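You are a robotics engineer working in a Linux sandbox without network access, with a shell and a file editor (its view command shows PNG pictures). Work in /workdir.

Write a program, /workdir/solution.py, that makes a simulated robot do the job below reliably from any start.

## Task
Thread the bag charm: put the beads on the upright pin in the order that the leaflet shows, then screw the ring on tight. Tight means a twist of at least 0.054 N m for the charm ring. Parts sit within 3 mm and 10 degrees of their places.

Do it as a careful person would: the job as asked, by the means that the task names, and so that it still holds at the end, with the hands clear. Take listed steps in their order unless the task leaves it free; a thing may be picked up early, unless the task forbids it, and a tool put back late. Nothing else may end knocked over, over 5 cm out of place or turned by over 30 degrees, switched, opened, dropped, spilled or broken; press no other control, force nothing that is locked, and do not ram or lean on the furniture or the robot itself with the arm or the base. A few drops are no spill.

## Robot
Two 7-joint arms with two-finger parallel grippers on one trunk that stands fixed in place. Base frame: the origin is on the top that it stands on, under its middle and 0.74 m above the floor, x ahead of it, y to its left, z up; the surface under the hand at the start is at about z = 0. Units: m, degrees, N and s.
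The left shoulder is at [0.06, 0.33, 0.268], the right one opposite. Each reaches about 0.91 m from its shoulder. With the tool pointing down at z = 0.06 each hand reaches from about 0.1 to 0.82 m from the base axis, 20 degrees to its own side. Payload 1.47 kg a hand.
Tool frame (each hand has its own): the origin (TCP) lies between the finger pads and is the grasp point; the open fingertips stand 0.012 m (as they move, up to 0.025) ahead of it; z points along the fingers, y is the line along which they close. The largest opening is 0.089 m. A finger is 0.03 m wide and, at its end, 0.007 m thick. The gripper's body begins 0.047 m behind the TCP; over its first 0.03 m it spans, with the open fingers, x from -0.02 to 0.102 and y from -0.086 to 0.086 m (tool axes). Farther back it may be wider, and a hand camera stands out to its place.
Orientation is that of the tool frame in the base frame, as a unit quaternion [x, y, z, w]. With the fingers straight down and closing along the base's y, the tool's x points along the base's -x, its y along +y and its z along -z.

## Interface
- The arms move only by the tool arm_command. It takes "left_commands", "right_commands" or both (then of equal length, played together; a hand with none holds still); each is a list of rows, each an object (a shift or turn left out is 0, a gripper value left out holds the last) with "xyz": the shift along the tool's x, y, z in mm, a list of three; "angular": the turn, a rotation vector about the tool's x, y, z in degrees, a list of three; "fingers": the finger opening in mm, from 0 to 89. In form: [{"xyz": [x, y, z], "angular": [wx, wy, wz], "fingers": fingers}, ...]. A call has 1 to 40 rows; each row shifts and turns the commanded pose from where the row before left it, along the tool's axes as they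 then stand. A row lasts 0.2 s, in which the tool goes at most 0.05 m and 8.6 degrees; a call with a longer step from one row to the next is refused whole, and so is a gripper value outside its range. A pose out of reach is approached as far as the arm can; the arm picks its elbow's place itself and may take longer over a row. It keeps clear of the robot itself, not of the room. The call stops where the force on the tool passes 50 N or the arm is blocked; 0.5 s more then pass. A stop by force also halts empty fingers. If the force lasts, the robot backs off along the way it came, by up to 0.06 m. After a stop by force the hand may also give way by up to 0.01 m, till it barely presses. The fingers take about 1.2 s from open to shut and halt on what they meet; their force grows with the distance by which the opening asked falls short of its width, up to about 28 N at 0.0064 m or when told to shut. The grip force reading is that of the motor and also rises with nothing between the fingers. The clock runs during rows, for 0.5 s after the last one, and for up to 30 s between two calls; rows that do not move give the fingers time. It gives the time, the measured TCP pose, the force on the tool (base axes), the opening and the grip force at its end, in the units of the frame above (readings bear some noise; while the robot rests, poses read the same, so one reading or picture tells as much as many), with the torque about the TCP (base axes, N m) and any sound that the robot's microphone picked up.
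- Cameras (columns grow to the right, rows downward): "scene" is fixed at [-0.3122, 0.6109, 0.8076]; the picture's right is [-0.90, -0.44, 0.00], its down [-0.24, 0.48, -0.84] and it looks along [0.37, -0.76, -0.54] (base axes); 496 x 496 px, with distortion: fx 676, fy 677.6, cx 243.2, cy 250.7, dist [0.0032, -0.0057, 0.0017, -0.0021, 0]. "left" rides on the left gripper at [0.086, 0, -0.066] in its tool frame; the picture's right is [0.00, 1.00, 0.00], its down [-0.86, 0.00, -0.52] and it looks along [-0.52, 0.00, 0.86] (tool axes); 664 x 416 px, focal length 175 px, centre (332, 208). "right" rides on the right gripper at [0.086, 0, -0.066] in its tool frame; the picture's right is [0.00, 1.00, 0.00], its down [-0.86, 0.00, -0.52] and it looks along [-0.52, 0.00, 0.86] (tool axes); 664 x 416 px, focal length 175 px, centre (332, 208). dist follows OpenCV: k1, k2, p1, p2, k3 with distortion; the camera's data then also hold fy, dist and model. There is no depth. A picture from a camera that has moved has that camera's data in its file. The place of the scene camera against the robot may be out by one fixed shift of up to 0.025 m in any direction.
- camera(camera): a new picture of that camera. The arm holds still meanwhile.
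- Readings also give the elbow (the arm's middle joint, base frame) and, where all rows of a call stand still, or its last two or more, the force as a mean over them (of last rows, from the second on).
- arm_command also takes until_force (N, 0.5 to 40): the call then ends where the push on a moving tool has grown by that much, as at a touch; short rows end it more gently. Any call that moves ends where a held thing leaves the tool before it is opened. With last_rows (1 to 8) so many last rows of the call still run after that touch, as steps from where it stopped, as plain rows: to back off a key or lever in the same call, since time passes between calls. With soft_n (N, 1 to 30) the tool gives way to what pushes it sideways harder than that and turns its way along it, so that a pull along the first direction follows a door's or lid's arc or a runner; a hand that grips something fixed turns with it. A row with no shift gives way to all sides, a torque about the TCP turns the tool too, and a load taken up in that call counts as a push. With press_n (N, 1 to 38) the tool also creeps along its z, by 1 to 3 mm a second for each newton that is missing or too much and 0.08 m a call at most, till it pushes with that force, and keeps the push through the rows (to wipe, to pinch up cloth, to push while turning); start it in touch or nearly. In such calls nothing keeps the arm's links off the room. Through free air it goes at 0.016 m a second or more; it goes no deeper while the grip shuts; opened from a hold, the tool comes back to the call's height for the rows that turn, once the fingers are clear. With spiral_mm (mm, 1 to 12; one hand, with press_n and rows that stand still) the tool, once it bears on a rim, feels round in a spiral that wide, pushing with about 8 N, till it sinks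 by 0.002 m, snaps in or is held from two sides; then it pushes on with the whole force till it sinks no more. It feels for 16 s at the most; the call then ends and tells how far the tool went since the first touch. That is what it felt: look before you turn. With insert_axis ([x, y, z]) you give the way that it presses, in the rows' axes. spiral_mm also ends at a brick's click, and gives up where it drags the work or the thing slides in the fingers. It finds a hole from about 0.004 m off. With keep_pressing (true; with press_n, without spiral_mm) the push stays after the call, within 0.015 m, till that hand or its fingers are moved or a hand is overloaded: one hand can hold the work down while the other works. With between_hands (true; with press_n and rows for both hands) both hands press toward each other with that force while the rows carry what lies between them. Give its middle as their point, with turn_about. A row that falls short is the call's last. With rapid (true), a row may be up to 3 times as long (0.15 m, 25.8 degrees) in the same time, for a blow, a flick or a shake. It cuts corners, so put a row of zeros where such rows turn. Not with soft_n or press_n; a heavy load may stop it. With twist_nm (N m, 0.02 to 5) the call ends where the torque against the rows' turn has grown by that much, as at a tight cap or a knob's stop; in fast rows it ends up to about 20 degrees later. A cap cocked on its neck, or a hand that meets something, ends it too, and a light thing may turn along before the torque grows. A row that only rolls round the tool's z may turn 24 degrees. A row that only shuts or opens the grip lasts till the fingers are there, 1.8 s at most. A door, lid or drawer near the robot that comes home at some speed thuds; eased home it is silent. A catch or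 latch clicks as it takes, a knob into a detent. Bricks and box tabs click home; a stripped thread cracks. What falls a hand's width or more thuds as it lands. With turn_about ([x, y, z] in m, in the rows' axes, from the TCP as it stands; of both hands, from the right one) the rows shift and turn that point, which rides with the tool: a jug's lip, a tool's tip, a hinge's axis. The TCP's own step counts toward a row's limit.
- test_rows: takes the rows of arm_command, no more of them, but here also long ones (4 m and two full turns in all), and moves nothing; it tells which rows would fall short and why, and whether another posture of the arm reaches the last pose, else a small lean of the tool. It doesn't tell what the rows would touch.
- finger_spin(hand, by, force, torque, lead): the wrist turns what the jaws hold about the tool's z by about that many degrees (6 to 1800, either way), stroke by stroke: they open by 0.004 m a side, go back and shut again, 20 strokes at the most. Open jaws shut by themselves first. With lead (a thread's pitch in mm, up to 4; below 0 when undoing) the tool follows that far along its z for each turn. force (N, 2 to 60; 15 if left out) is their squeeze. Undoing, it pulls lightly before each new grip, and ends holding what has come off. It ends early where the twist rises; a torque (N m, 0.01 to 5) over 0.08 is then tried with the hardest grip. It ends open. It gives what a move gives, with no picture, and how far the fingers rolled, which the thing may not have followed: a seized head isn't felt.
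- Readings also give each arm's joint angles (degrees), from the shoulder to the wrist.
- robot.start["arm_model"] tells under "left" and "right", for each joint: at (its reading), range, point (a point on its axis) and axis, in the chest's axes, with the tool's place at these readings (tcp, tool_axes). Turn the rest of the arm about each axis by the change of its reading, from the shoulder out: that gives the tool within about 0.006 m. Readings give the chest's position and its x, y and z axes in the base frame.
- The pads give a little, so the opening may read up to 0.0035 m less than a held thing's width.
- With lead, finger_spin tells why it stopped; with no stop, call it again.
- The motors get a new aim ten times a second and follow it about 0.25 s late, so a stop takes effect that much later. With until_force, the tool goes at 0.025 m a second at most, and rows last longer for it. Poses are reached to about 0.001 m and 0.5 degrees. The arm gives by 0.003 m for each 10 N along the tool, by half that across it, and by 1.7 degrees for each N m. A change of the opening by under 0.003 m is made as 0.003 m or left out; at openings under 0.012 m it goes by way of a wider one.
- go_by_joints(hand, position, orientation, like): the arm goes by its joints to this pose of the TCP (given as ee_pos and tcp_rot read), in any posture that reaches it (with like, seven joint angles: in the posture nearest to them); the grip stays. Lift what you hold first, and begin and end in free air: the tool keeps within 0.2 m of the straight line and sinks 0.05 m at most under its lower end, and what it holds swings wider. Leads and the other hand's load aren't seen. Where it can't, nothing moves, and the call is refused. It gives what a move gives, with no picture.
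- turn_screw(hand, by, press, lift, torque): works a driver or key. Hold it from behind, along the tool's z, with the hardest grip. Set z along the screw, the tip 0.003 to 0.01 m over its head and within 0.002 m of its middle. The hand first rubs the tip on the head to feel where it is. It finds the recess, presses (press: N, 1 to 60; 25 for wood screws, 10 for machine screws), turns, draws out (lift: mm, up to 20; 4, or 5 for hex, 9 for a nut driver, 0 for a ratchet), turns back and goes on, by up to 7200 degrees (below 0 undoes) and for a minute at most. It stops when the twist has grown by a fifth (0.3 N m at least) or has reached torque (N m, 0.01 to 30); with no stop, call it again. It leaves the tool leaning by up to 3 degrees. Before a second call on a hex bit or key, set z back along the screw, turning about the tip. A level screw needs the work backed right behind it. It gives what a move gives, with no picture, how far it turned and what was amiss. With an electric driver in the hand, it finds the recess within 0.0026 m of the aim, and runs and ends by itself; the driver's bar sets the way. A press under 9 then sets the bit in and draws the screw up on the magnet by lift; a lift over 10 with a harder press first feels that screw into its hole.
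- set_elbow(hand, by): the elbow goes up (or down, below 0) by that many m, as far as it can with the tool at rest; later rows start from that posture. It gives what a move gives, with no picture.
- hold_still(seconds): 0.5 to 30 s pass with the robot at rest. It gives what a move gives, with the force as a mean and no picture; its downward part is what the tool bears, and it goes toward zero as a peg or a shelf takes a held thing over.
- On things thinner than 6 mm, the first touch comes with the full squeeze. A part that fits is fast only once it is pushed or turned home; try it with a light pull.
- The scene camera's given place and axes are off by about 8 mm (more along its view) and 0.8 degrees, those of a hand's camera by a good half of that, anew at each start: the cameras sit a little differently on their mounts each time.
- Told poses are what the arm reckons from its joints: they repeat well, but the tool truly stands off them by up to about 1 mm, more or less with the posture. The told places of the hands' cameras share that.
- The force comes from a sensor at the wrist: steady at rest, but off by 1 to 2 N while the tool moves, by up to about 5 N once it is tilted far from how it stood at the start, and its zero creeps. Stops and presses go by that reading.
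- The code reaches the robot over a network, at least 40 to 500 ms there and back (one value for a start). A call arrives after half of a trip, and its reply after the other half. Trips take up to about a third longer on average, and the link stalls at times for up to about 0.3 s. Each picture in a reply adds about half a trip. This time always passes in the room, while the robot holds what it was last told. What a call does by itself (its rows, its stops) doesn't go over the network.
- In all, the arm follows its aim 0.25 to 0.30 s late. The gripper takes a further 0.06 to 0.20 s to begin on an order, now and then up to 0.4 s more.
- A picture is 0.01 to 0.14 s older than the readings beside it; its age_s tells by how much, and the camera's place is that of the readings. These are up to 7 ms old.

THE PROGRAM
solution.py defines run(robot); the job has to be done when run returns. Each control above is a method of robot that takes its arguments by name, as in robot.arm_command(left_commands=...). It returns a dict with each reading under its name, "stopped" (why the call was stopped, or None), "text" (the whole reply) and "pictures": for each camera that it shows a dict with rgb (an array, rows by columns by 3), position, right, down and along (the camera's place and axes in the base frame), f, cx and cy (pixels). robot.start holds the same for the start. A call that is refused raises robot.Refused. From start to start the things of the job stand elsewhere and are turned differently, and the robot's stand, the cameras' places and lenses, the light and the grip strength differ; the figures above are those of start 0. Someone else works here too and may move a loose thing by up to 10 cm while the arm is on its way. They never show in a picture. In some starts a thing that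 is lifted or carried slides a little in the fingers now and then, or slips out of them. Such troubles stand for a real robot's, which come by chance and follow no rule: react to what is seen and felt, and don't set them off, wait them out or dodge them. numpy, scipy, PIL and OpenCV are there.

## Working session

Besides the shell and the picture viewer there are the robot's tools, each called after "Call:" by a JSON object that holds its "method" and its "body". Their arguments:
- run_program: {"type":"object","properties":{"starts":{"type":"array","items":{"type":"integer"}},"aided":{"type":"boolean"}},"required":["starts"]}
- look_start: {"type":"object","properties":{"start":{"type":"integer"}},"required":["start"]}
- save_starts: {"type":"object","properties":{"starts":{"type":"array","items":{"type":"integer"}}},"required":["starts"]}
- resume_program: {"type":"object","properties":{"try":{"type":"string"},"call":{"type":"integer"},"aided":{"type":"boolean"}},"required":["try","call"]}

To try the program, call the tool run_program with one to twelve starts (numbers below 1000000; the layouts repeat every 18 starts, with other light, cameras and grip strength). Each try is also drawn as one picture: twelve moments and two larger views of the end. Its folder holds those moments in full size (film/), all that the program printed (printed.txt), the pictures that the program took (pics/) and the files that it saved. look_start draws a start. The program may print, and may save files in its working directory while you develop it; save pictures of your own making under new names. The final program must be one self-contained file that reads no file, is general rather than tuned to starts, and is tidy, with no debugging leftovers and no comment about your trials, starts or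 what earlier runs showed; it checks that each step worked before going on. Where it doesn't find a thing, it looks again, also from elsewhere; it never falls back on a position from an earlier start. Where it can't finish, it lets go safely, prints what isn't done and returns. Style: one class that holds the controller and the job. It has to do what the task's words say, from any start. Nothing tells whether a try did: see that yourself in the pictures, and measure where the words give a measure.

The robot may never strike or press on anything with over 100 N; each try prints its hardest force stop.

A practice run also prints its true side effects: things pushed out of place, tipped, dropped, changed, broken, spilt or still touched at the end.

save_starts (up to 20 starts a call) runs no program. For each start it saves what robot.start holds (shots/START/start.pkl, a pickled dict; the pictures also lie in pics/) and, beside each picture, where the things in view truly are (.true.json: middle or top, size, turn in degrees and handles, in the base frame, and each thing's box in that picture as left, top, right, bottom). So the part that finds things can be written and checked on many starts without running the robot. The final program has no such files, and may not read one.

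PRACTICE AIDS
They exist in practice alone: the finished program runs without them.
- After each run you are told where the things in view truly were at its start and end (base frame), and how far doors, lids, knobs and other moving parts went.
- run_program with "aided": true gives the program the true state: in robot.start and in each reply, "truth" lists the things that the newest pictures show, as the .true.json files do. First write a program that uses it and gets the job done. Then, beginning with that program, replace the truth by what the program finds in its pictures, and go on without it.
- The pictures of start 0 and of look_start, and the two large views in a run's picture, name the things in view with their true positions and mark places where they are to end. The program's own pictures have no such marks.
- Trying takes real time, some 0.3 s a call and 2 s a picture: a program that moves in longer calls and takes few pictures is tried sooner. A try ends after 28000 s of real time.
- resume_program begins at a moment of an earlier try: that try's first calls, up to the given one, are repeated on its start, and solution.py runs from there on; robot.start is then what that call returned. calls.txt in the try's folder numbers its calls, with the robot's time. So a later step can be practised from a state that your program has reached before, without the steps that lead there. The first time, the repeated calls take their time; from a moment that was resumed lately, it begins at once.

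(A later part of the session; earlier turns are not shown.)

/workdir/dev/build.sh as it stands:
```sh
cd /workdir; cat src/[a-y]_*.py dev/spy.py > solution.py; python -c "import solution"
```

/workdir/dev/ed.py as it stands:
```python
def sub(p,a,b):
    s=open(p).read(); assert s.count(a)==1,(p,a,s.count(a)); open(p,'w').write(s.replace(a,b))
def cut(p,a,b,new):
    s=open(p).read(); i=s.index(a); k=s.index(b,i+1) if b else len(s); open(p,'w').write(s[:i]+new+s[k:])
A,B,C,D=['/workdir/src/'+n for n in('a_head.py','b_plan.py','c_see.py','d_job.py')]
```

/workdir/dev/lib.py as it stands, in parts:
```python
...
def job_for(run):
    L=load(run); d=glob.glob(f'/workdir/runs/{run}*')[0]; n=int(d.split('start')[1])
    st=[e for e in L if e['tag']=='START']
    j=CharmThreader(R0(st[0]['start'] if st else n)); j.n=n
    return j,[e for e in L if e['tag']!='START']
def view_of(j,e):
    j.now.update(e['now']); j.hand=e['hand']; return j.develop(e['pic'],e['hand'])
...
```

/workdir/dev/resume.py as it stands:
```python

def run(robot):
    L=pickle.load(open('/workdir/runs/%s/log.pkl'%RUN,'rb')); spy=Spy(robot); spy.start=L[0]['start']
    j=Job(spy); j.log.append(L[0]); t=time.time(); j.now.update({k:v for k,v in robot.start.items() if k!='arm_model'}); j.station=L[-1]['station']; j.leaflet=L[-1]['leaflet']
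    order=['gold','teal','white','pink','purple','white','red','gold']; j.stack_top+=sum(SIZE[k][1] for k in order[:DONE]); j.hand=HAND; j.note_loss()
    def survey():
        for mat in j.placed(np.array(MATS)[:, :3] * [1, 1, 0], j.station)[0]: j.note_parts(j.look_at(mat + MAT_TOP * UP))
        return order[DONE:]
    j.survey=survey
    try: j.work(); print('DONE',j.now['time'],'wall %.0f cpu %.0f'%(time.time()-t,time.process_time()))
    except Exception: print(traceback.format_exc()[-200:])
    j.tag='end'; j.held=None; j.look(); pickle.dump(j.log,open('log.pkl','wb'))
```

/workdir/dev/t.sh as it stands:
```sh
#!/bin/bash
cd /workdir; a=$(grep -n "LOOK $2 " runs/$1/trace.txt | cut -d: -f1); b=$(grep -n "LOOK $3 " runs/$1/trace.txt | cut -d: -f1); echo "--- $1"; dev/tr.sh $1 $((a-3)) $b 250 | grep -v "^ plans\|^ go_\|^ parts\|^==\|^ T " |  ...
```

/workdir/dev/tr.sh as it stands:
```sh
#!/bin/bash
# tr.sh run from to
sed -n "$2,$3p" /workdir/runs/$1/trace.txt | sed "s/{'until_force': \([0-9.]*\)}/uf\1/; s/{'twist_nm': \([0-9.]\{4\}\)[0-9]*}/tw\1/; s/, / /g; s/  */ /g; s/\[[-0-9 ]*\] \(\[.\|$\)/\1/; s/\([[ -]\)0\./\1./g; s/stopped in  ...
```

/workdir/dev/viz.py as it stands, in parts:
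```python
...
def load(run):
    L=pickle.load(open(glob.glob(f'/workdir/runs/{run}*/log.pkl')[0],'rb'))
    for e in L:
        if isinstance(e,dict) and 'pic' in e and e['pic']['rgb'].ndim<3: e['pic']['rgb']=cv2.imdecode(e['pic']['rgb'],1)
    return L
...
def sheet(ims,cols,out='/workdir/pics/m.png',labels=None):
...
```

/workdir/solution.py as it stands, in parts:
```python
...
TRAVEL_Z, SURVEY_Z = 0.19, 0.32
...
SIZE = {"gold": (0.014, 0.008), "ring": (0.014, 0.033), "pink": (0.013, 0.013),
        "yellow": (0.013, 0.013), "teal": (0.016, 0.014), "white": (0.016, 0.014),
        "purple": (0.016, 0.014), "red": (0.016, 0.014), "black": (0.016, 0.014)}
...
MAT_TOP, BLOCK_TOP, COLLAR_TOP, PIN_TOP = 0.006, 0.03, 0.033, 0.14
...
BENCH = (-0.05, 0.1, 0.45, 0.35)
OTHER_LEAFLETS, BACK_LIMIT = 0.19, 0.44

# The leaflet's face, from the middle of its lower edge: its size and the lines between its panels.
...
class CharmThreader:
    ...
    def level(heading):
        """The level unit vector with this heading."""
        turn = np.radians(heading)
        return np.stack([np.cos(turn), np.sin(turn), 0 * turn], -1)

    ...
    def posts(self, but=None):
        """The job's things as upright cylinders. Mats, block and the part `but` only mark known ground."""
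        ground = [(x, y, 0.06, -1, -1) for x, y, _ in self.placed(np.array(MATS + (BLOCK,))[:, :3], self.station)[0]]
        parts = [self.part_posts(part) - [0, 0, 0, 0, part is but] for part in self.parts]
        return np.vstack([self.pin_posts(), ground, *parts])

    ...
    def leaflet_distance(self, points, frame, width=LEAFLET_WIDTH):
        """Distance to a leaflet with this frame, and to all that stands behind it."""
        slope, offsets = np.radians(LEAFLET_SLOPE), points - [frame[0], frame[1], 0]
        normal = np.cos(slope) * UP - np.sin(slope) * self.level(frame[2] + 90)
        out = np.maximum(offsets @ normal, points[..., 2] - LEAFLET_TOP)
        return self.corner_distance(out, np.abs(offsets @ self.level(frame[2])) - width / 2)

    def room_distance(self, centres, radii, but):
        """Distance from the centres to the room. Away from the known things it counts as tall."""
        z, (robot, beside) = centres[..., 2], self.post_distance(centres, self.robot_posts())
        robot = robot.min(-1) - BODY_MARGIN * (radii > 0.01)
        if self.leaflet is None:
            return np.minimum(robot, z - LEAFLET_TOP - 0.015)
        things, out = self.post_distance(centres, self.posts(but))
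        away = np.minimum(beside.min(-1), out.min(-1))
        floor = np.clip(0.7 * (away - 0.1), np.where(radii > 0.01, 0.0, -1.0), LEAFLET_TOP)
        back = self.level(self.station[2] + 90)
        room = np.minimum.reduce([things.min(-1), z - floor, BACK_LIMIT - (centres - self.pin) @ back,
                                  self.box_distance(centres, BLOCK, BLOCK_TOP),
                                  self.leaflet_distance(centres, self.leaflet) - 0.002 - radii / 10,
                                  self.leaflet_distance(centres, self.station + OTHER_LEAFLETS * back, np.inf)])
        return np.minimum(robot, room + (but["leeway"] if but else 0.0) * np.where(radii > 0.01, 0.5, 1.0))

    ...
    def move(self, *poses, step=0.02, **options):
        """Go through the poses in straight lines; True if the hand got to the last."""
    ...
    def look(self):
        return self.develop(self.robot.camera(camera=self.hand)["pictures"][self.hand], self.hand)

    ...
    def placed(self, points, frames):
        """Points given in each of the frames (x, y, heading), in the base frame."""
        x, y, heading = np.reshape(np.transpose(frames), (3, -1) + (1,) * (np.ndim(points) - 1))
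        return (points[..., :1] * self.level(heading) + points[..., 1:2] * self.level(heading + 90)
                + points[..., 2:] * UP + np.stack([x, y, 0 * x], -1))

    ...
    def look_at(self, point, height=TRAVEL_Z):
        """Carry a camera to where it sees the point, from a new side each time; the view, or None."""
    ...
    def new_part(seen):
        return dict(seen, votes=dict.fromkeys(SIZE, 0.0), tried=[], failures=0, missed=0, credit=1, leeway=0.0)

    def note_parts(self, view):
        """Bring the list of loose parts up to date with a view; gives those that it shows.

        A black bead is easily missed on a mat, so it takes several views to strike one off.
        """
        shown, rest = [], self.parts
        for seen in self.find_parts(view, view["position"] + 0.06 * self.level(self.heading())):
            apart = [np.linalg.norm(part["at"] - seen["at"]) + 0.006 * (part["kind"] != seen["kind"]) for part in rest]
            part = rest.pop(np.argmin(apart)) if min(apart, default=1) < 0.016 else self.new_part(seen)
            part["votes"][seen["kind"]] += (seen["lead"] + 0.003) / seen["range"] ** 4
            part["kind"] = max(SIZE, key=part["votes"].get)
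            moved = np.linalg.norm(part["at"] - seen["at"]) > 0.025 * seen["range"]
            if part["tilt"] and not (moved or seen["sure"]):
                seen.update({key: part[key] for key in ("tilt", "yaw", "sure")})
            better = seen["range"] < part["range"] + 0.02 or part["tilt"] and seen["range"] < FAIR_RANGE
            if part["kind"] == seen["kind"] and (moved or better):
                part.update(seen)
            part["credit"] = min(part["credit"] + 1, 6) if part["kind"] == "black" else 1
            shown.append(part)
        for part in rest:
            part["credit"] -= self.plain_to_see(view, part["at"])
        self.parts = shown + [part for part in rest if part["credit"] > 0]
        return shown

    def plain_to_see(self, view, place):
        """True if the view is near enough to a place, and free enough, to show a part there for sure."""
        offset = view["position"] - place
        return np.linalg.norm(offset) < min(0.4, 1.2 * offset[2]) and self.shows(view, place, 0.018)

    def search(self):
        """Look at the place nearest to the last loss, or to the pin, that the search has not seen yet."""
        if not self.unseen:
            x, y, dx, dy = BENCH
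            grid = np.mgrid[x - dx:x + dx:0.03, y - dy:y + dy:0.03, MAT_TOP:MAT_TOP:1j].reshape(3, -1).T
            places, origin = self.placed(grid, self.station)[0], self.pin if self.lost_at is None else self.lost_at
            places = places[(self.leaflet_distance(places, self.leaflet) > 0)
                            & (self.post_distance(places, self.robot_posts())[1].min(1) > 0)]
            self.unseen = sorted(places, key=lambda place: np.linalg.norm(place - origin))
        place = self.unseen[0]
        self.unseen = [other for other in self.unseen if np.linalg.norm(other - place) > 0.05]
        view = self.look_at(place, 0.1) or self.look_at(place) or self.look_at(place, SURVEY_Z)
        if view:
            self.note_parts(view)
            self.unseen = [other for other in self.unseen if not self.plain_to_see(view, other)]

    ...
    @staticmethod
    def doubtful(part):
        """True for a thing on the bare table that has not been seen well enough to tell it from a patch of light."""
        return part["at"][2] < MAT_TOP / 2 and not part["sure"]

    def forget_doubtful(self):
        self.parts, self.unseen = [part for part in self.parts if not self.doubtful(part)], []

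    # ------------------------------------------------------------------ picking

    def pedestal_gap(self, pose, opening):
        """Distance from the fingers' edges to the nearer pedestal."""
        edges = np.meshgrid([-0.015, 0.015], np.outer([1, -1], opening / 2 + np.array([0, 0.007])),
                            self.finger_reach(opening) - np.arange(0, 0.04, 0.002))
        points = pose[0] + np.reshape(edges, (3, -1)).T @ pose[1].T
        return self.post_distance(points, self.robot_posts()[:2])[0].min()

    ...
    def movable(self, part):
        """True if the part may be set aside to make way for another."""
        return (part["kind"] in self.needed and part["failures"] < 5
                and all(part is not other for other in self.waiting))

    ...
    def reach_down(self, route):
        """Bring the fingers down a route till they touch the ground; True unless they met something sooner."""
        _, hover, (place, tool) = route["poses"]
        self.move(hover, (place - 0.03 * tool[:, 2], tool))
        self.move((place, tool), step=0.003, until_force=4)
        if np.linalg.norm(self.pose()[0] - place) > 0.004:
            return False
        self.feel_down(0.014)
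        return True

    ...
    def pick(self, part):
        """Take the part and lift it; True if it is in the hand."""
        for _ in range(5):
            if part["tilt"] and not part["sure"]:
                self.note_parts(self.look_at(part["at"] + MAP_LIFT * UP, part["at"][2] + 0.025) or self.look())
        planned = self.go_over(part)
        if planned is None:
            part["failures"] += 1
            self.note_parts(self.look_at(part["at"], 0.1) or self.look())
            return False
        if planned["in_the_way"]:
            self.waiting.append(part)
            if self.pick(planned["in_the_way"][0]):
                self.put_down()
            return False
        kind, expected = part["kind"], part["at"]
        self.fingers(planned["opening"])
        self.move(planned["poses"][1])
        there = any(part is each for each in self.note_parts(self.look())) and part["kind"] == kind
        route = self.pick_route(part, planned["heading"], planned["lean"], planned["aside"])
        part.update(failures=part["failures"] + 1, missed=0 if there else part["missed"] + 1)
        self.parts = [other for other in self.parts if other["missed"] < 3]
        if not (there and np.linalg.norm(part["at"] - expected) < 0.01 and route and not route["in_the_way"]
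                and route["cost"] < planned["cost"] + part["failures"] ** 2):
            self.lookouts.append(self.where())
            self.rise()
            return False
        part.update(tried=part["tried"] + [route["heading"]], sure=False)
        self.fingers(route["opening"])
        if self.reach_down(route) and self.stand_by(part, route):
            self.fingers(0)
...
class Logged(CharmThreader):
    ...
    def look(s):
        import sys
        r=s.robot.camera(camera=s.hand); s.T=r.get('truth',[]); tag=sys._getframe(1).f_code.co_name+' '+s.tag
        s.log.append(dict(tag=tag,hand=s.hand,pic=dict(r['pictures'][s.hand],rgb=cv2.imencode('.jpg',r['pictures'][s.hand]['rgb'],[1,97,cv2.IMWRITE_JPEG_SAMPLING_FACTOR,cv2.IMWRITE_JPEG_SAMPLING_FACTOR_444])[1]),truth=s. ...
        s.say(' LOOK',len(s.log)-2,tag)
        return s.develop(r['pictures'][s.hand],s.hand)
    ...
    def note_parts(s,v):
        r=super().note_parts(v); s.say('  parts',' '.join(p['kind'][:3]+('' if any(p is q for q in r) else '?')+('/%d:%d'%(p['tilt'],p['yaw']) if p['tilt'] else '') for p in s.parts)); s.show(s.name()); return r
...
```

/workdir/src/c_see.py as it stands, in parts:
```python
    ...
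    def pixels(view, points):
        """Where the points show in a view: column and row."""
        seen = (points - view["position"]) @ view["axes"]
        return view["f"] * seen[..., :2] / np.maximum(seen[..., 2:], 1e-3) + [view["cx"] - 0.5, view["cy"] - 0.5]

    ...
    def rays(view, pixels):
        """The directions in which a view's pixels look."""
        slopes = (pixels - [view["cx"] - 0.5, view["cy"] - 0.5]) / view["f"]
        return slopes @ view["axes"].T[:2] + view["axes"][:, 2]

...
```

```bash
cd /workdir && for n in $(grep -n "passed\|50 N\|blocked" runs/027_start8/trace.txt | cut -d: -f1); do dev/tr.sh 027_start8 $((n-1)) $n 230| sed 's/ Tz [^ ]*//'; done | head -8; grep "CHOSE.*white" runs/027_start8/trace.txt | awk '{gsub(/[\[\]]/,""); printf "%.2f,%.2f\n",$2,$3}' | uniq -c | awk '{printf "%sx(%s) ",$1,$2}'; echo; grep -A12 "CHOSE \[0.44" runs/027_start8/trace.txt | grep "^GO\|plans" | head -8 | cut -c1-100; export OMP_NUM_THREADS=1 OPENBLAS_NUM_THREADS=1; cat > /tmp/d.py <<'EOF'
import sys; sys.path.insert(0,'/workdir/dev')
from lib import *
j,L=job_for('027_start8'); j.station=L[-1]['station']; j.leaflet=L[-1]['leaflet']; c=np.array([0.443,0.127,0.007])
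S=sorted(L,key=lambda e:np.linalg.norm((e['pic']['position']-c)[:2]))
ims=[]
for e in (S[0],[e for e in S if e['pic']['position'][2]>0.3][0]):
    v=view_of(j,e); im=np.ascontiguousarray(e['pic']['rgb'][:300]); cv2.circle(im,tuple(j.pixels(v,c).astype(int)),14,(255,0,0),1); ims.append(im); print(v['position'])
sheet(ims,2)
EOF
python /tmp/d.py
```

```text
 arm l n1 26.0 t1742 [.0049 .1808 .2111] F [.0 -1.2 .4] w .0264 
 arm l n7 t1744 [.0038 .1814 .0747] F [-.1 -.9 .2] w .0264 ['stopped in row 7 (left hand): the force on the tool passed its limit at 50 N (the readings are from after the stop)
 arm l n1 26.0 t2348 [.0084 .1739 .2109] F [-.6 -.7 .6] w .0264 
 arm l n7 t2351 [.0082 .1747 .0775] F [-.1 -.9 .9] w .0264 ['stopped in row 7 (left hand): the force on the tool passed its limit at 50 N (the readings are from after the stop)
 arm l n1 26.0 t2494 [.0153 .1753 .2115] F [-.7 -.5 .5] w .0264 
 arm l n8 t2497 [.0193 .1771 .0902] F [-.2 -.1 3.6] w .0264 ['stopped in row 8 (left hand): the force on the tool passed its limit at 54 N (the readings are from after the stop)
1x(0.15,-0.41) 1x(-0.18,-0.01) 1x(-0.02,-0.32) 3x(0.44,0.13) 1x(-0.03,0.21) 1x(0.00,0.19) 1x(-0.04,0.32) 1x(-0.02,0.32) 1x(0.05,0.19) 1x(-0.04,0.20) 1x(0.04,0.18) 1x(-0.04,0.21) 1x(0.01,0.19) 1x(0.05,0.21) 1x(-0.04,0.19) 1x(0.04,0.20) 1x(-0.03,0.20) 1x(-0.00,0.19) 1x(-0.02,0.32) 1x(-0.05,0.19) 1x(0.05,0.18) 1x(-0.04,0.21) 1x(0.04,0.17) 1x(-0.03,0.21) 1x(0.04,0.17) 1x(-0.03,0.22) 1x(0.03,0.19) 1x(-0.03,0.21) 1x(0.00,0.19) 1x(0.05,0.21) 3x(0.44,0.13) 1x(-0.11,-0.07) 5x(0.44,0.13) 
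GO left None 0.0s
GO left None 0.2s
GO left None 0.9s
 plans left [(0.89, [-16, -37, 5, 161, 57, 59, -108], 2)]
 plans right [(2.83, [60, -8, -4, 138, -63, 45, 106], 3)]
GO left {'cost': 0.635} 14.2s
GO left None 0.0s
GO left None 0.2s
[0.361 0.12  0.232]
[0.331 0.082 0.323]
```

View /workdir/pics/m.png

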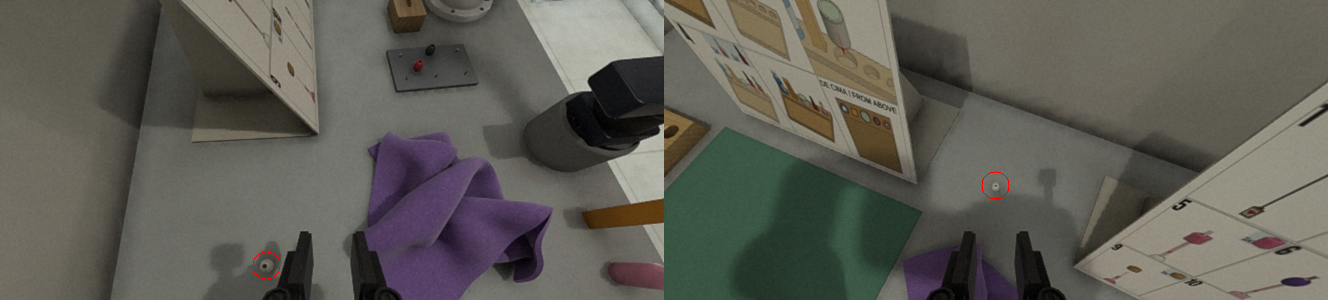

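```bash
cd /workdir && python - <<'EOF'
import glob,json,collections
S=collections.Counter()
for f in glob.glob('shots/*/pics/*.true.json'):
    n=int(f.split('/')[1])
    for t in json.load(open(f))['things']:
        if 'leaflet' in t['name'] and 'charm' not in t['name'] and n%18 not in(1,13): S[(t['name'],tuple(t['centre']),tuple(t['size']))]+=1
print(S)
EOF
cat > /tmp/e.py <<'EOF'
exec(open('dev/ed.py').read())
sub(A,'''OTHER_LEAFLETS, BACK_LIMIT = 0.19, 0.44
''','''OTHER_LEAFLETS, BACK_LIMIT = np.array([(-0.96, 0.19, 0.0), (0.89, 0.19, 0.0)]), 0.44
''')
sub(B,'''        back = self.level(self.station[2] + 90)
''','''        back, others = self.level(self.station[2] + 90), self.placed(OTHER_LEAFLETS, self.station)[0]
''')
sub(B,'''self.leaflet_distance(centres, self.station + OTHER_LEAFLETS * back, np.inf)])''','''*(self.leaflet_distance(centres, (x, y, self.station[2]), 1.0) for x, y, _ in others)])''')
sub(B,'''part is but] for part in self.parts]''','''part is but] for part in self.parts if part["real"]]''')
sub(D,'''        return dict(seen, votes=dict.fromkeys(SIZE, 0.0), tried=[], failures=0, missed=0, credit=1, leeway=0.0)
''','''        """A thing on the bare table counts as real only once two viewpoints have shown it at the same place."""
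        return dict(seen, real=seen["at"][2] > MAT_TOP / 2, eyes=[], votes=dict.fromkeys(SIZE, 0.0),
                    tried=[], failures=0, missed=0, credit=1, leeway=0.0)
''')
sub(D,'''            if part["tilt"] and not (moved or seen["sure"]):''','''            part["eyes"] = [view["position"]] + part["eyes"] * (not moved)
            part["real"] |= np.ptp(part["eyes"], axis=0)[:2].max() > 0.06
            if part["tilt"] and not (moved or seen["sure"]):''')
cut(D,'''        view = self.look_at(place, 0.1) or''','''    # ------------------------------------------------------------------ picking''','''        view = self.inspect(place)
        self.unseen = [other for other in self.unseen if not self.plain_to_see(view, other)]

    def inspect(self, place):
        """Look at a place from as near as is safe and note the parts; gives the view."""
        view = self.look_at(place, 0.11) or self.look_at(place) or self.look_at(place, SURVEY_Z) or self.look()
        self.note_parts(view)
        return view

    def count_miss(self, part, missed):
        """Strike a part off once it has been looked for in vain three times in a row."""
        part["missed"] = missed * (part["missed"] + 1)
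        self.parts = [other for other in self.parts if other["missed"] < 3]

    def choose(self, kind):
        """A loose part of this kind, from left to right along the mats. Searches while too few are known."""
        for looks in itertools.count():
            parts = [part for part in self.parts if part["kind"] == kind and part["real"]]
            promising = sum(part["failures"] % 4 < 3 for part in parts)
            if promising >= self.needed.count(kind) or looks >= (4 if parts else 80):
                break
            doubtful = [part for part in self.parts if part["kind"] == kind and not part["real"]]
            if doubtful and looks % 2:
                part = max(doubtful, key=lambda part: part["likeness"] + 0.05 * (part["sure"] - part["missed"]))
                self.inspect(part["at"])
                self.count_miss(part, not part["real"])
            else:
                self.search()
        if not parts:
            raise RuntimeError(f"no {kind} part is to be seen")
        return min(parts, key=lambda part: part["failures"] // 3 + (part["at"][2] < MAT_TOP / 2)
                   + part["at"] @ self.level(self.station[2]))

    def forget_doubtful(self):
        self.parts, self.unseen = [part for part in self.parts if part["real"]], []

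''')
sub(D,'''            self.note_parts(self.look_at(part["at"], 0.1) or self.look())
''','''            self.inspect(part["at"])
''')
sub(D,'''        self.move(planned["poses"][1])
''','''        self.move(planned["poses"][1], until_force=6)
''')
sub(D,'''        self.move(hover, (place - 0.03 * tool[:, 2], tool))
        self.move((place, tool), step=0.003, until_force=4)
''','''        if self.move(hover, (place - 0.03 * tool[:, 2], tool), until_force=6) or not self.now["stopped"]:
            self.move((place, tool), step=0.003, until_force=4)
''')
sub(D,'''        if self.move(hover, (place - 0.03 * tool[:, 2], tool), until_force=6) or not self.now["stopped"]:
''','''        self.move(hover, (place - 0.03 * tool[:, 2], tool), until_force=6)
        if not self.now["stopped"]:
''')
sub(D,'''        part.update(failures=part["failures"] + 1, missed=0 if there else part["missed"] + 1)
        self.parts = [other for other in self.parts if other["missed"] < 3]
''','''        part["failures"] += 1
        self.count_miss(part, not there)
''')
sub(D,'''        return (part["kind"] in self.needed and''','''        return (part["real"] and part["kind"] in self.needed and''')
EOF
python /tmp/e.py; grep -n "doubtful(" src/*.py; sh dev/build.sh && cat dev/resume.py >> solution.py && echo "RUN,DONE,HAND='026_start8',2,'left'" >> solution.py; grep -h "out of reach" runs/026_*/trace.txt | grep -c stopped;  grep -h "out of reach" runs/026_*/trace.txt | wc -l
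```

```text
Counter()
src/d_job.py:152:    def forget_doubtful(self):
src/d_job.py:553:        self.forget_doubtful()
src/d_job.py:559:        self.forget_doubtful()
0
1
```

```bash
cd /workdir && cat >> /tmp/d.py <<'EOF'
for px in ((253,183),(256,212),(412,267)):
    r=j.rays(v,np.array(px)); print(v['position']-r*v['position'][2]/r[2])
EOF
python /tmp/d.py | tail -3
```

```text
[0.392 0.272 0.   ]
[0.343 0.239 0.   ]
[ 0.36  -0.061  0.   ]
```

Call:
{"method": "resume_program", "body": {"try": "026_start8", "call": 257, "aided": true}}

```text
start 8: the program ran to its end; ended at 1593 s after 429 calls; force stops 0; side effects: none; picture: runs/028_start8/film.png
truly, at the start (base frame, m): gold flat bead middle [0.217, -0.146, 0.01], turned -84.0 degrees; teal round bead middle [0.109, -0.402, 0.013], turned -103.0 degrees; white round bead middle [0.122, -0.137, 0.013], turned -111.0 degrees; pink square bead middle [0.217, -0.453, 0.013], turned -98.0 degrees; purple round bead middle [0.113, -0.185, 0.013], turned -105.0 degrees; white round bead middle [0.153, -0.408, 0.013], turned -81.0 degrees; red round bead middle [0.186, -0.159, 0.013], turned -92.0 degrees; gold flat bead middle [0.117, -0.438, 0.01], turned -86.0 degrees; charm ring middle [0.202, -0.404, 0.022], turned -93.0 degrees; bag charm leaflet middle [0.445, -0.269, 0.133], turned -93.0 degrees; pink gift box right front ear middle [0.047, -0.776, 0.002], turned to -0.0 degrees (shut 90.0, open 0.0); powder compact middle [0.086, -0.62, 0.009], turned -90.0 degrees; pink gift box wall top middle [0.156, -0.743, 0.002], turned to -0.0 degrees (shut 90.0, open 0.0); pink gift box inner wall middle [0.156, -0.713, 0.002], turned to -0.0 degrees (shut 90.0, open 0.0); pink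 gift box front wall middle [0.156, -0.774, 0.002], turned to -0.0 degrees (shut 90.0, open 0.0); pink gift box right side middle [0.047, -0.868, 0.002], turned to -0.0 degrees (shut 90.0, open 0.0)
truly, at the end (base frame, m): gold flat bead middle [0.176, -0.291, 0.037], turned -121.0 degrees; teal round bead middle [0.176, -0.29, 0.048], turned 57.0 degrees; white round bead middle [0.176, -0.29, 0.103], turned 66.0 degrees; pink square bead middle [0.176, -0.289, 0.075], turned -2.0 degrees; purple round bead middle [0.176, -0.289, 0.089], turned -84.0 degrees; white round bead middle [0.176, -0.29, 0.062], turned -31.0 degrees; red round bead middle [0.176, -0.29, 0.117], turned -82.0 degrees; gold flat bead middle [0.176, -0.29, 0.128], turned -113.0 degrees; charm ring middle [0.176, -0.29, 0.15], turned -9.0 degrees; charm pin middle [0.176, -0.29, 0.073], turned -91.0 degrees; black round bead middle [0.156, -0.19, 0.013], turned -90.0 degrees; yellow square bead middle [0.156, -0.44, 0.013], turned -90.0 degrees; bag charm leaflet middle [0.445, -0.269, 0.133], turned -93.0 degrees; mascara carton middle [0.206, -0.62, 0.009], turned -87.0 degrees; powder compact middle [0.086, -0.62, 0.009], turned -90.0 degrees
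truly, parts that move: pink gift box right front ear turns from 90 (shut) to 0 (open) degrees: -0 at the start, -0 to -0 on the way, -0 at the end; pink gift box wall top turns from 90 (shut) to 0 (open) degrees: -0 at the start, -0 to -0 on the way, -0 at the end; pink gift box inner wall turns from 90 (shut) to 0 (open) degrees: -0 at the start, -0 to -0 on the way, -0 at the end; pink gift box front wall turns from 90 (shut) to 0 (open) degrees: -0 at the start, -0 to -0 on the way, -0 at the end; pink gift box right side turns from 90 (shut) to 0 (open) degrees: -0 at the start, -0 to -0 on the way, -0 at the end; pink gift box left front ear turns from 90 (shut) to 0 (open) degrees: -0 at the start, -0 to -0 on the way, -0 at the end
[search white 3] white r 1 ; pink r 1 ; purple l 1 ; [no white m3 t0/67] [move white l-12 t0/67] [no white m4 t90/67] [move white l10 t66/67 x2] white l 1 ; red l 1 ; gold r 1 ; ring r 1 ; s16:0.05 s17:0.10 s18:0.09 s19:0.13 Done: the beads are on the pin, and the ring bore a twist of 0.13 N m.
DONE 1592.9 wall 2037 cpu 50
```

```bash
cd /workdir && rm -rf /tmp/src_029 && cp -r src /tmp/src_029 && sh dev/build.sh && rm -rf runs/00[1-9]_*/pics runs/01*/pics
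```

```text
(no output)
```

Call:
{"method": "run_program", "body": {"starts": [26,27,28,49,29,30,32,33,34,35,37,25], "aided": true}}

```text
start 26: the program ran to its end; ended at 949 s after 460 calls; force stops 0; side effects: none; picture: runs/029_start26/film.png
truly, at the start (base frame, m): gold flat bead middle [0.217, -0.146, 0.01], turned -84.0 degrees; teal round bead middle [0.109, -0.402, 0.013], turned -103.0 degrees; white round bead middle [0.122, -0.137, 0.013], turned -111.0 degrees; pink square bead middle [0.217, -0.453, 0.013], turned -98.0 degrees; purple round bead middle [0.113, -0.185, 0.013], turned -105.0 degrees; white round bead middle [0.153, -0.408, 0.013], turned -81.0 degrees; red round bead middle [0.186, -0.159, 0.013], turned -92.0 degrees; gold flat bead middle [0.117, -0.438, 0.01], turned -86.0 degrees; charm ring middle [0.202, -0.404, 0.022], turned -93.0 degrees; pink gift box right front ear middle [0.047, -0.776, 0.002], turned to -0.0 degrees (shut 90.0, open 0.0); powder compact middle [0.086, -0.62, 0.009], turned -90.0 degrees; pink gift box wall top middle [0.156, -0.743, 0.002], turned to -0.0 degrees (shut 90.0, open 0.0); pink gift box inner wall middle [0.156, -0.713, 0.002], turned to -0.0 degrees (shut 90.0, open 0.0); pink gift box front wall middle [0.156, -0.774, 0.002], turned to -0.0 degrees (shut 90.0, open 0.0); pink gift box right side middle [0.047, -0.868, 0.002], turned to -0.0 degrees (shut 90.0, open 0.0); bag charm leaflet middle [0.445, -0.268, 0.133], turned -93.0 degrees
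truly, at the end (base frame, m): gold flat bead middle [0.176, -0.29, 0.037], turned -122.0 degrees; teal round bead middle [0.176, -0.29, 0.048], turned -70.0 degrees; white round bead middle [0.176, -0.291, 0.062], turned -138.0 degrees; pink square bead middle [0.176, -0.29, 0.075], turned -1.0 degrees; purple round bead middle [0.176, -0.29, 0.089], turned -79.0 degrees; white round bead middle [0.176, -0.291, 0.103], turned -46.0 degrees; red round bead middle [0.176, -0.29, 0.117], turned -83.0 degrees; gold flat bead middle [0.176, -0.291, 0.128], turned 3.0 degrees; charm ring middle [0.176, -0.29, 0.15], turned -24.0 degrees; charm pin middle [0.176, -0.29, 0.073], turned -91.0 degrees; black round bead middle [0.156, -0.19, 0.013], turned -90.0 degrees; yellow square bead middle [0.156, -0.44, 0.013], turned -90.0 degrees; bag charm leaflet middle [0.445, -0.268, 0.133], turned -93.0 degrees; mascara carton middle [0.206, -0.62, 0.009], turned -87.0 degrees; pink gift box left front ear middle [0.265, -0.776, 0.002], turned to -0.0 degrees (shut 90.0, open 0.0); gift box leaflet middle [0.475, -0.91, 0.133], turned -90.0 degrees
truly, parts that move: pink gift box right front ear turns from 90 (shut) to 0 (open) degrees: -0 at the start, -0 to -0 on the way, -0 at the end; pink gift box wall top turns from 90 (shut) to 0 (open) degrees: -0 at the start, -0 to -0 on the way, -0 at the end; pink gift box inner wall turns from 90 (shut) to 0 (open) degrees: -0 at the start, -0 to -0 on the way, -0 at the end; pink gift box front wall turns from 90 (shut) to 0 (open) degrees: -0 at the start, -0 to -0 on the way, -0 at the end; pink gift box right side turns from 90 (shut) to 0 (open) degrees: -0 at the start, -0 to -0 on the way, -0 at the end; pink gift box left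 front ear turns from 90 (shut) to 0 (open) degrees: -0 at the start, -0 to -0 on the way, -0 at the end
3 looks True 11 parts
gold l 1 ; teal r 1 ; white r 1 ; pink r 3 ; purple l 1 ; white r 1 ; red l 1 ; gold r 1 ; ring r 1 ; s16:0.04 s18:0.05 s19:0.09 s20:0.13 Done: the beads are on the pin, and the ring bore a twist of 0.13 N m.
DONE 949.0 wall 1730 cpu 35

start 27: the program ran to its end; ended at 1068 s after 480 calls; force stops 0; side effects: none; picture: runs/029_start27/film.png
truly, at the start (base frame, m): gold flat bead middle [0.215, -0.152, 0.01], turned -81.0 degrees; teal round bead middle [0.116, -0.406, 0.013], turned -84.0 degrees; white round bead middle [0.129, -0.157, 0.013], turned -87.0 degrees; pink square bead middle [0.213, -0.445, 0.013], turned -98.0 degrees; purple round bead middle [0.108, -0.2, 0.013], turned -89.0 degrees; white round bead middle [0.15, -0.397, 0.013], turned -89.0 degrees; red round bead middle [0.216, -0.199, 0.013], turned -87.0 degrees; gold flat bead middle [0.094, -0.437, 0.01], turned -89.0 degrees; charm ring middle [0.198, -0.387, 0.022], turned -82.0 degrees; pink gift box right front ear middle [0.047, -0.776, 0.002], turned to -0.0 degrees (shut 90.0, open 0.0); powder compact middle [0.086, -0.62, 0.009], turned -90.0 degrees; pink gift box wall top middle [0.156, -0.743, 0.002], turned to -0.0 degrees (shut 90.0, open 0.0); pink gift box inner wall middle [0.156, -0.713, 0.002], turned to -0.0 degrees (shut 90.0, open 0.0); pink gift box front wall middle [0.156, -0.774, 0.002], turned to -0.0 degrees (shut 90.0, open 0.0); pink gift box right side middle [0.047, -0.868, 0.002], turned to -0.0 degrees (shut 90.0, open 0.0); bag charm leaflet middle [0.35, -0.26, 0.133], turned -87.0 degrees
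truly, at the end (base frame, m): gold flat bead middle [0.175, -0.29, 0.037], turned -121.0 degrees; teal round bead middle [0.175, -0.29, 0.048], turned 59.0 degrees; white round bead middle [0.176, -0.29, 0.062], turned -73.0 degrees; pink square bead middle [0.176, -0.29, 0.075], turned 90.0 degrees; purple round bead middle [0.176, -0.29, 0.089], turned -90.0 degrees; white round bead middle [0.176, -0.29, 0.103], turned -49.0 degrees; red round bead middle [0.176, -0.29, 0.117], turned -106.0 degrees; gold flat bead middle [0.177, -0.29, 0.128], turned -113.0 degrees; charm ring middle [0.176, -0.29, 0.15], turned 58.0 degrees; charm pin middle [0.176, -0.29, 0.073], turned -91.0 degrees; bag charm leaflet middle [0.35, -0.26, 0.133], turned -87.0 degrees; black round bead middle [0.156, -0.19, 0.013], turned -90.0 degrees; yellow square bead middle [0.156, -0.44, 0.013], turned -90.0 degrees; mascara carton middle [0.206, -0.62, 0.009], turned -87.0 degrees; powder compact middle [0.086, -0.62, 0.009], turned -90.0 degrees; pink gift box inner wall middle [0.156, -0.713, 0.002], turned to -0.0 degrees (shut 90.0, open 0.0)
truly, parts that move: pink gift box right front ear turns from 90 (shut) to 0 (open) degrees: -0 at the start, -0 to -0 on the way, -0 at the end; pink gift box wall top turns from 90 (shut) to 0 (open) degrees: -0 at the start, -0 to -0 on the way, -0 at the end; pink gift box inner wall turns from 90 (shut) to 0 (open) degrees: -0 at the start, -0 to -0 on the way, -0 at the end; pink gift box front wall turns from 90 (shut) to 0 (open) degrees: -0 at the start, -0 to -0 on the way, -0 at the end; pink gift box right side turns from 90 (shut) to 0 (open) degrees: -0 at the start, -0 to -0 on the way, -0 at the end; pink gift box left front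 ear turns from 90 (shut) to 0 (open) degrees: -0 at the start, -0 to -0 on the way, -0 at the end
3 looks True 11 parts
gold l 1 ; [move teal l66 t0/0] teal l 1 ; white l 1 ; pink r 1 ; purple l 1 ; white r 1 ; red l 1 ; gold r 1 ; ring r 1 ; s16:0.06 s17:0.18 Done: the beads are on the pin, and the ring bore a twist of 0.18 N m.
DONE 1067.3 wall 2073 cpu 43

start 28: the program ran to its end; ended at 1042 s after 467 calls; force stops 0; side effects: none; picture: runs/029_start28/film.png
truly, at the start (base frame, m): gold flat bead middle [0.188, -0.145, 0.01], turned -93.0 degrees; teal round bead middle [0.117, -0.405, 0.013], turned -102.0 degrees; white round bead middle [0.146, -0.134, 0.013], turned -106.0 degrees; pink square bead middle [0.202, -0.423, 0.013], turned -87.0 degrees; purple round bead middle [0.114, -0.18, 0.013], turned -93.0 degrees; white round bead middle [0.168, -0.388, 0.013], turned -122.0 degrees; red round bead middle [0.216, -0.19, 0.013], turned -89.0 degrees; gold flat bead middle [0.124, -0.44, 0.01], turned -97.0 degrees; charm ring middle [0.216, -0.382, 0.022], turned -92.0 degrees; bag charm leaflet middle [0.394, -0.182, 0.133], turned -103.0 degrees; pink gift box right front ear middle [0.047, -0.776, 0.002], turned to -0.0 degrees (shut 90.0, open 0.0); powder compact middle [0.086, -0.62, 0.009], turned -90.0 degrees; pink gift box wall top middle [0.156, -0.743, 0.002], turned to -0.0 degrees (shut 90.0, open 0.0); pink gift box inner wall middle [0.156, -0.713, 0.002], turned to -0.0 degrees (shut 90.0, open 0.0); pink gift box front wall middle [0.156, -0.774, 0.002], turned to -0.0 degrees (shut 90.0, open 0.0); pink gift box right side middle [0.047, -0.868, 0.002], turned to -0.0 degrees (shut 90.0, open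 0.0)
truly, at the end (base frame, m): gold flat bead middle [0.176, -0.29, 0.037], turned -82.0 degrees; teal round bead middle [0.176, -0.289, 0.048], turned 28.0 degrees; white round bead middle [0.176, -0.29, 0.062], turned -53.0 degrees; pink square bead middle [0.176, -0.289, 0.075], turned 89.0 degrees; purple round bead middle [0.176, -0.29, 0.089], turned -84.0 degrees; white round bead middle [0.176, -0.29, 0.103], turned -79.0 degrees; red round bead middle [0.176, -0.29, 0.117], turned -75.0 degrees; gold flat bead middle [0.176, -0.29, 0.128], turned -17.0 degrees; charm ring middle [0.176, -0.29, 0.15], turned 78.0 degrees; charm pin middle [0.176, -0.29, 0.073], turned -91.0 degrees; black round bead middle [0.156, -0.19, 0.013], turned -90.0 degrees; bag charm leaflet middle [0.394, -0.182, 0.133], turned -103.0 degrees; yellow square bead middle [0.156, -0.44, 0.013], turned -90.0 degrees; mascara carton middle [0.206, -0.62, 0.009], turned -87.0 degrees; powder compact middle [0.086, -0.62, 0.009], turned -90.0 degrees; pink gift box inner wall middle [0.156, -0.713, 0.002], turned to -0.0 degrees (shut 90.0, open 0.0)
truly, parts that move: pink gift box right front ear turns from 90 (shut) to 0 (open) degrees: -0 at the start, -0 to -0 on the way, -0 at the end; pink gift box wall top turns from 90 (shut) to 0 (open) degrees: -0 at the start, -0 to -0 on the way, -0 at the end; pink gift box inner wall turns from 90 (shut) to 0 (open) degrees: -0 at the start, -0 to -0 on the way, -0 at the end; pink gift box front wall turns from 90 (shut) to 0 (open) degrees: -0 at the start, -0 to -0 on the way, -0 at the end; pink gift box right side turns from 90 (shut) to 0 (open) degrees: -0 at the start, -0 to -0 on the way, -0 at the end; pink gift box left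 front ear turns from 90 (shut) to 0 (open) degrees: -0 at the start, -0 to -0 on the way, -0 at the end
3 looks True 11 parts
gold l 1 ; teal r 1 ; white l 1 ; pink r 1 ; purple l 1 ; white r 1 ; red l 1 ; gold r 1 ; ring r 1 ; s16:0.06 s17:0.07 s18:0.16 Done: the beads are on the pin, and the ring bore a twist of 0.16 N m.
DONE 1042.0 wall 2196 cpu 36

start 49: the program ran to its end; ended at 1248 s after 542 calls; force stops 0; side effects: none; picture: runs/029_start49/film.png
truly, at the start (base frame, m): gold flat bead middle [0.382, 0.221, 0.01], turned 45.0 degrees; teal round bead middle [0.62, 0.342, 0.013], turned 50.0 degrees; white round bead middle [0.424, 0.22, 0.013], turned 38.0 degrees; pink square bead middle [0.578, 0.461, 0.013], turned 45.0 degrees; purple round bead middle [0.465, 0.205, 0.013], turned 37.0 degrees; white round bead middle [0.584, 0.376, 0.013], turned 51.0 degrees; red round bead middle [0.396, 0.266, 0.013], turned 46.0 degrees; gold flat bead middle [0.651, 0.377, 0.01], turned 27.0 degrees; charm ring middle [0.567, 0.421, 0.022], turned 51.0 degrees; bag charm leaflet middle [0.292, 0.514, 0.133], turned 38.0 degrees; charm pin middle [0.504, 0.33, 0.073], turned 45.0 degrees; nail buffer block middle [0.338, -0.083, 0.045], turned 45.0 degrees; pink polish bottle middle [0.288, -0.132, 0.035], turned 45.0 degrees; yellow square bead middle [0.624, 0.422, 0.013], turned 45.0 degrees; black round bead middle [0.448, 0.245, 0.013], turned 45.0 degrees; mascara carton middle [0.716, 0.585, 0.009], turned 48.0 degrees
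truly, at the end (base frame, m): teal round bead middle [0.504, 0.33, 0.048], turned 59.0 degrees; white round bead middle [0.504, 0.331, 0.062], turned 58.0 degrees; pink square bead middle [0.504, 0.33, 0.075], turned 44.0 degrees; purple round bead middle [0.504, 0.33, 0.089], turned 61.0 degrees; white round bead middle [0.504, 0.331, 0.103], turned 36.0 degrees; red round bead middle [0.504, 0.331, 0.117], turned 69.0 degrees; gold flat bead middle [0.504, 0.33, 0.128], turned 48.0 degrees; charm ring middle [0.504, 0.33, 0.15], turned 74.0 degrees; black round bead middle [0.448, 0.245, 0.013], turned 45.0 degrees; yellow square bead middle [0.624, 0.422, 0.013], turned 45.0 degrees; nail buffer block middle [0.338, -0.083, 0.045], turned 45.0 degrees; bag charm leaflet middle [0.292, 0.514, 0.133], turned 38.0 degrees; pink polish bottle middle [0.288, -0.132, 0.035], turned 45.0 degrees; mascara carton middle [0.716, 0.585, 0.009], turned 48.0 degrees; powder compact middle [0.801, 0.5, 0.009], turned 45.0 degrees
truly, parts that move: pink gift box inner wall turns from 90 (shut) to 0 (open) degrees: -0 at the start, -0 to -0 on the way, -0 at the end
4 looks True 11 parts
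gold l 1 ; teal l 1 ; white l 1 ; pink l 1 ; [no purple TRIED m2 t0/0] [no purple m0 t0/?] purple l 1 ; white l 1 ; red l 1 ; [no gold m0 t90/0 x5] [no gold m0 t90/0 x5] [no gold m0 t90/0 x5] gold l 1 ; ring l 1 ; s17:0.07 s18:0.09 s19:0.15 Done: the beads are on the pin, and the ring bore a twist of 0.15 N m.
DONE 1247.8 wall 2058 cpu 114

start 29: the program ran to its end; ended at 1262 s after 482 calls; force stops 0; side effects: none; picture: runs/029_start29/film.png
truly, at the start (base frame, m): gold flat bead middle [0.198, -0.158, 0.01], turned -74.0 degrees; teal round bead middle [0.113, -0.396, 0.013], turned -88.0 degrees; white round bead middle [0.14, -0.14, 0.013], turned -99.0 degrees; pink square bead middle [0.206, -0.44, 0.013], turned -90.0 degrees; purple round bead middle [0.104, -0.202, 0.013], turned -88.0 degrees; white round bead middle [0.153, -0.379, 0.013], turned -96.0 degrees; red round bead middle [0.188, -0.193, 0.013], turned -92.0 degrees; gold flat bead middle [0.113, -0.431, 0.01], turned -107.0 degrees; charm ring middle [0.206, -0.399, 0.022], turned -101.0 degrees; bag charm leaflet middle [0.383, -0.237, 0.133], turned -106.0 degrees; pink gift box right front ear middle [0.047, -0.776, 0.002], turned to -0.0 degrees (shut 90.0, open 0.0); powder compact middle [0.086, -0.62, 0.009], turned -90.0 degrees; pink gift box wall top middle [0.156, -0.743, 0.002], turned to -0.0 degrees (shut 90.0, open 0.0); pink gift box inner wall middle [0.156, -0.713, 0.002], turned to -0.0 degrees (shut 90.0, open 0.0); pink gift box front wall middle [0.156, -0.774, 0.002], turned to -0.0 degrees (shut 90.0, open 0.0); pink gift box right side middle [0.047, -0.868, 0.002], turned to -0.0 degrees (shut 90.0, open 0.0)
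truly, at the end (base frame, m): gold flat bead middle [0.176, -0.291, 0.037], turned -81.0 degrees; teal round bead middle [0.177, -0.29, 0.048], turned 38.0 degrees; white round bead middle [0.176, -0.29, 0.062], turned -65.0 degrees; pink square bead middle [0.176, -0.29, 0.075], turned 89.0 degrees; purple round bead middle [0.176, -0.29, 0.089], turned -82.0 degrees; white round bead middle [0.176, -0.29, 0.103], turned -105.0 degrees; red round bead middle [0.176, -0.29, 0.117], turned -59.0 degrees; gold flat bead middle [0.176, -0.29, 0.128], turned -48.0 degrees; charm ring middle [0.176, -0.29, 0.15], turned 68.0 degrees; charm pin middle [0.176, -0.29, 0.073], turned -91.0 degrees; black round bead middle [0.156, -0.19, 0.013], turned -90.0 degrees; bag charm leaflet middle [0.383, -0.237, 0.133], turned -106.0 degrees; yellow square bead middle [0.156, -0.44, 0.013], turned -90.0 degrees; mascara carton middle [0.206, -0.62, 0.009], turned -87.0 degrees; powder compact middle [0.086, -0.62, 0.009], turned -90.0 degrees; pink gift box inner wall middle [0.156, -0.713, 0.002], turned to -0.0 degrees (shut 90.0, open 0.0)
truly, parts that move: pink gift box right front ear turns from 90 (shut) to 0 (open) degrees: -0 at the start, -0 to -0 on the way, -0 at the end; pink gift box wall top turns from 90 (shut) to 0 (open) degrees: -0 at the start, -0 to -0 on the way, -0 at the end; pink gift box inner wall turns from 90 (shut) to 0 (open) degrees: -0 at the start, -0 to -0 on the way, -0 at the end; pink gift box front wall turns from 90 (shut) to 0 (open) degrees: -0 at the start, -0 to -0 on the way, -0 at the end; pink gift box right side turns from 90 (shut) to 0 (open) degrees: -0 at the start, -0 to -0 on the way, -0 at the end; pink gift box left front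 ear turns from 90 (shut) to 0 (open) degrees: -0 at the start, -0 to -0 on the way, -0 at the end
3 looks True 11 parts
gold l 1 ; [move white l45 t0/0] [no teal m2 t0/0] teal r 1 ; white l 1 ; pink r 1 ; purple l 1 ; white r 1 ; red l 1 ; gold r 1 ; ring r 1 ; s16:0.07 s17:0.09 s18:0.15 Done: the beads are on the pin, and the ring bore a twist of 0.15 N m.
DONE 1260.6 wall 2191 cpu 43

start 30: the program ran to its end; ended at 1008 s after 448 calls; force stops 0; side effects: none; picture: runs/029_start30/film.png
truly, at the start (base frame, m): gold flat bead middle [0.198, -0.157, 0.01], turned -104.0 degrees; teal round bead middle [0.112, -0.401, 0.013], turned -98.0 degrees; white round bead middle [0.139, -0.149, 0.013], turned -107.0 degrees; pink square bead middle [0.187, -0.439, 0.013], turned -96.0 degrees; purple round bead middle [0.097, -0.199, 0.013], turned -77.0 degrees; white round bead middle [0.148, -0.387, 0.013], turned -103.0 degrees; red round bead middle [0.205, -0.19, 0.013], turned -92.0 degrees; gold flat bead middle [0.126, -0.441, 0.01], turned -73.0 degrees; charm ring middle [0.197, -0.393, 0.022], turned -86.0 degrees; bag charm leaflet middle [0.453, -0.266, 0.133], turned -83.0 degrees; pink gift box right front ear middle [0.047, -0.776, 0.002], turned to -0.0 degrees (shut 90.0, open 0.0); powder compact middle [0.086, -0.62, 0.009], turned -90.0 degrees; pink gift box wall top middle [0.156, -0.743, 0.002], turned to -0.0 degrees (shut 90.0, open 0.0); pink gift box inner wall middle [0.156, -0.713, 0.002], turned to -0.0 degrees (shut 90.0, open 0.0); pink gift box front wall middle [0.156, -0.774, 0.002], turned to -0.0 degrees (shut 90.0, open 0.0); pink gift box right side middle [0.047, -0.868, 0.002], turned to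 -0.0 degrees (shut 90.0, open 0.0)
truly, at the end (base frame, m): gold flat bead middle [0.176, -0.29, 0.037], turned -120.0 degrees; teal round bead middle [0.176, -0.29, 0.048], turned -69.0 degrees; white round bead middle [0.176, -0.29, 0.062], turned -133.0 degrees; pink square bead middle [0.176, -0.291, 0.075], turned -1.0 degrees; purple round bead middle [0.176, -0.29, 0.089], turned -49.0 degrees; white round bead middle [0.176, -0.29, 0.103], turned -95.0 degrees; red round bead middle [0.176, -0.29, 0.117], turned -99.0 degrees; gold flat bead middle [0.176, -0.29, 0.128], turned -12.0 degrees; charm ring middle [0.176, -0.29, 0.15], turned -9.0 degrees; charm pin middle [0.176, -0.29, 0.073], turned -91.0 degrees; black round bead middle [0.156, -0.19, 0.013], turned -90.0 degrees; yellow square bead middle [0.156, -0.44, 0.013], turned -90.0 degrees; bag charm leaflet middle [0.453, -0.266, 0.133], turned -83.0 degrees; mascara carton middle [0.206, -0.62, 0.009], turned -87.0 degrees; powder compact middle [0.086, -0.62, 0.009], turned -90.0 degrees
truly, parts that move: pink gift box right front ear turns from 90 (shut) to 0 (open) degrees: -0 at the start, -0 to -0 on the way, -0 at the end; pink gift box wall top turns from 90 (shut) to 0 (open) degrees: -0 at the start, -0 to -0 on the way, -0 at the end; pink gift box inner wall turns from 90 (shut) to 0 (open) degrees: -0 at the start, -0 to -0 on the way, -0 at the end; pink gift box front wall turns from 90 (shut) to 0 (open) degrees: -0 at the start, -0 to -0 on the way, -0 at the end; pink gift box right side turns from 90 (shut) to 0 (open) degrees: -0 at the start, -0 to -0 on the way, -0 at the end; pink gift box left front ear turns from 90 (shut) to 0 (open) degrees: -0 at the start,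 -0 to -0 on the way, -0 at the end
3 looks True 11 parts
gold l 1 ; [move white l45 t0/0] [no teal m1 t0/0] teal r 1 ; white r 1 ; pink r 1 ; purple l 1 ; white l 1 ; red l 1 ; gold r 1 ; ring r 1 ; s16:0.06 s17:0.18 Done: the beads are on the pin, and the ring bore a twist of 0.18 N m.
DONE 1008.3 wall 2040 cpu 42

start 32: the program ran to its end; ended at 2134 s after 799 calls; force stops 0; side effects: none; picture: runs/029_start32/film.png
truly, at the start (base frame, m): gold flat bead middle [0.2, -0.156, 0.01], turned -78.0 degrees; teal round bead middle [0.115, -0.395, 0.013], turned -99.0 degrees; pink square bead middle [0.205, -0.45, 0.013], turned -82.0 degrees; white round bead middle [0.157, -0.39, 0.013], turned -86.0 degrees; red round bead middle [0.201, -0.197, 0.013], turned -78.0 degrees; gold flat bead middle [0.126, -0.446, 0.01], turned -108.0 degrees; charm ring middle [0.19, -0.384, 0.022], turned -100.0 degrees; bag charm leaflet middle [0.392, -0.224, 0.133], turned -81.0 degrees; pink gift box right front ear middle [0.047, -0.776, 0.002], turned to -0.0 degrees (shut 90.0, open 0.0); powder compact middle [0.086, -0.62, 0.009], turned -90.0 degrees; pink gift box wall top middle [0.156, -0.743, 0.002], turned to -0.0 degrees (shut 90.0, open 0.0); pink gift box inner wall middle [0.156, -0.713, 0.002], turned to -0.0 degrees (shut 90.0, open 0.0); pink gift box front wall middle [0.156, -0.774, 0.002], turned to -0.0 degrees (shut 90.0, open 0.0); pink gift box right side middle [0.047, -0.868, 0.002], turned to -0.0 degrees (shut 90.0, open 0.0); mascara carton middle [0.206, -0.62, 0.009], turned -87.0 degrees; pink gift box middle [0.156, -0.868, 0.002], turned -180.0 degrees
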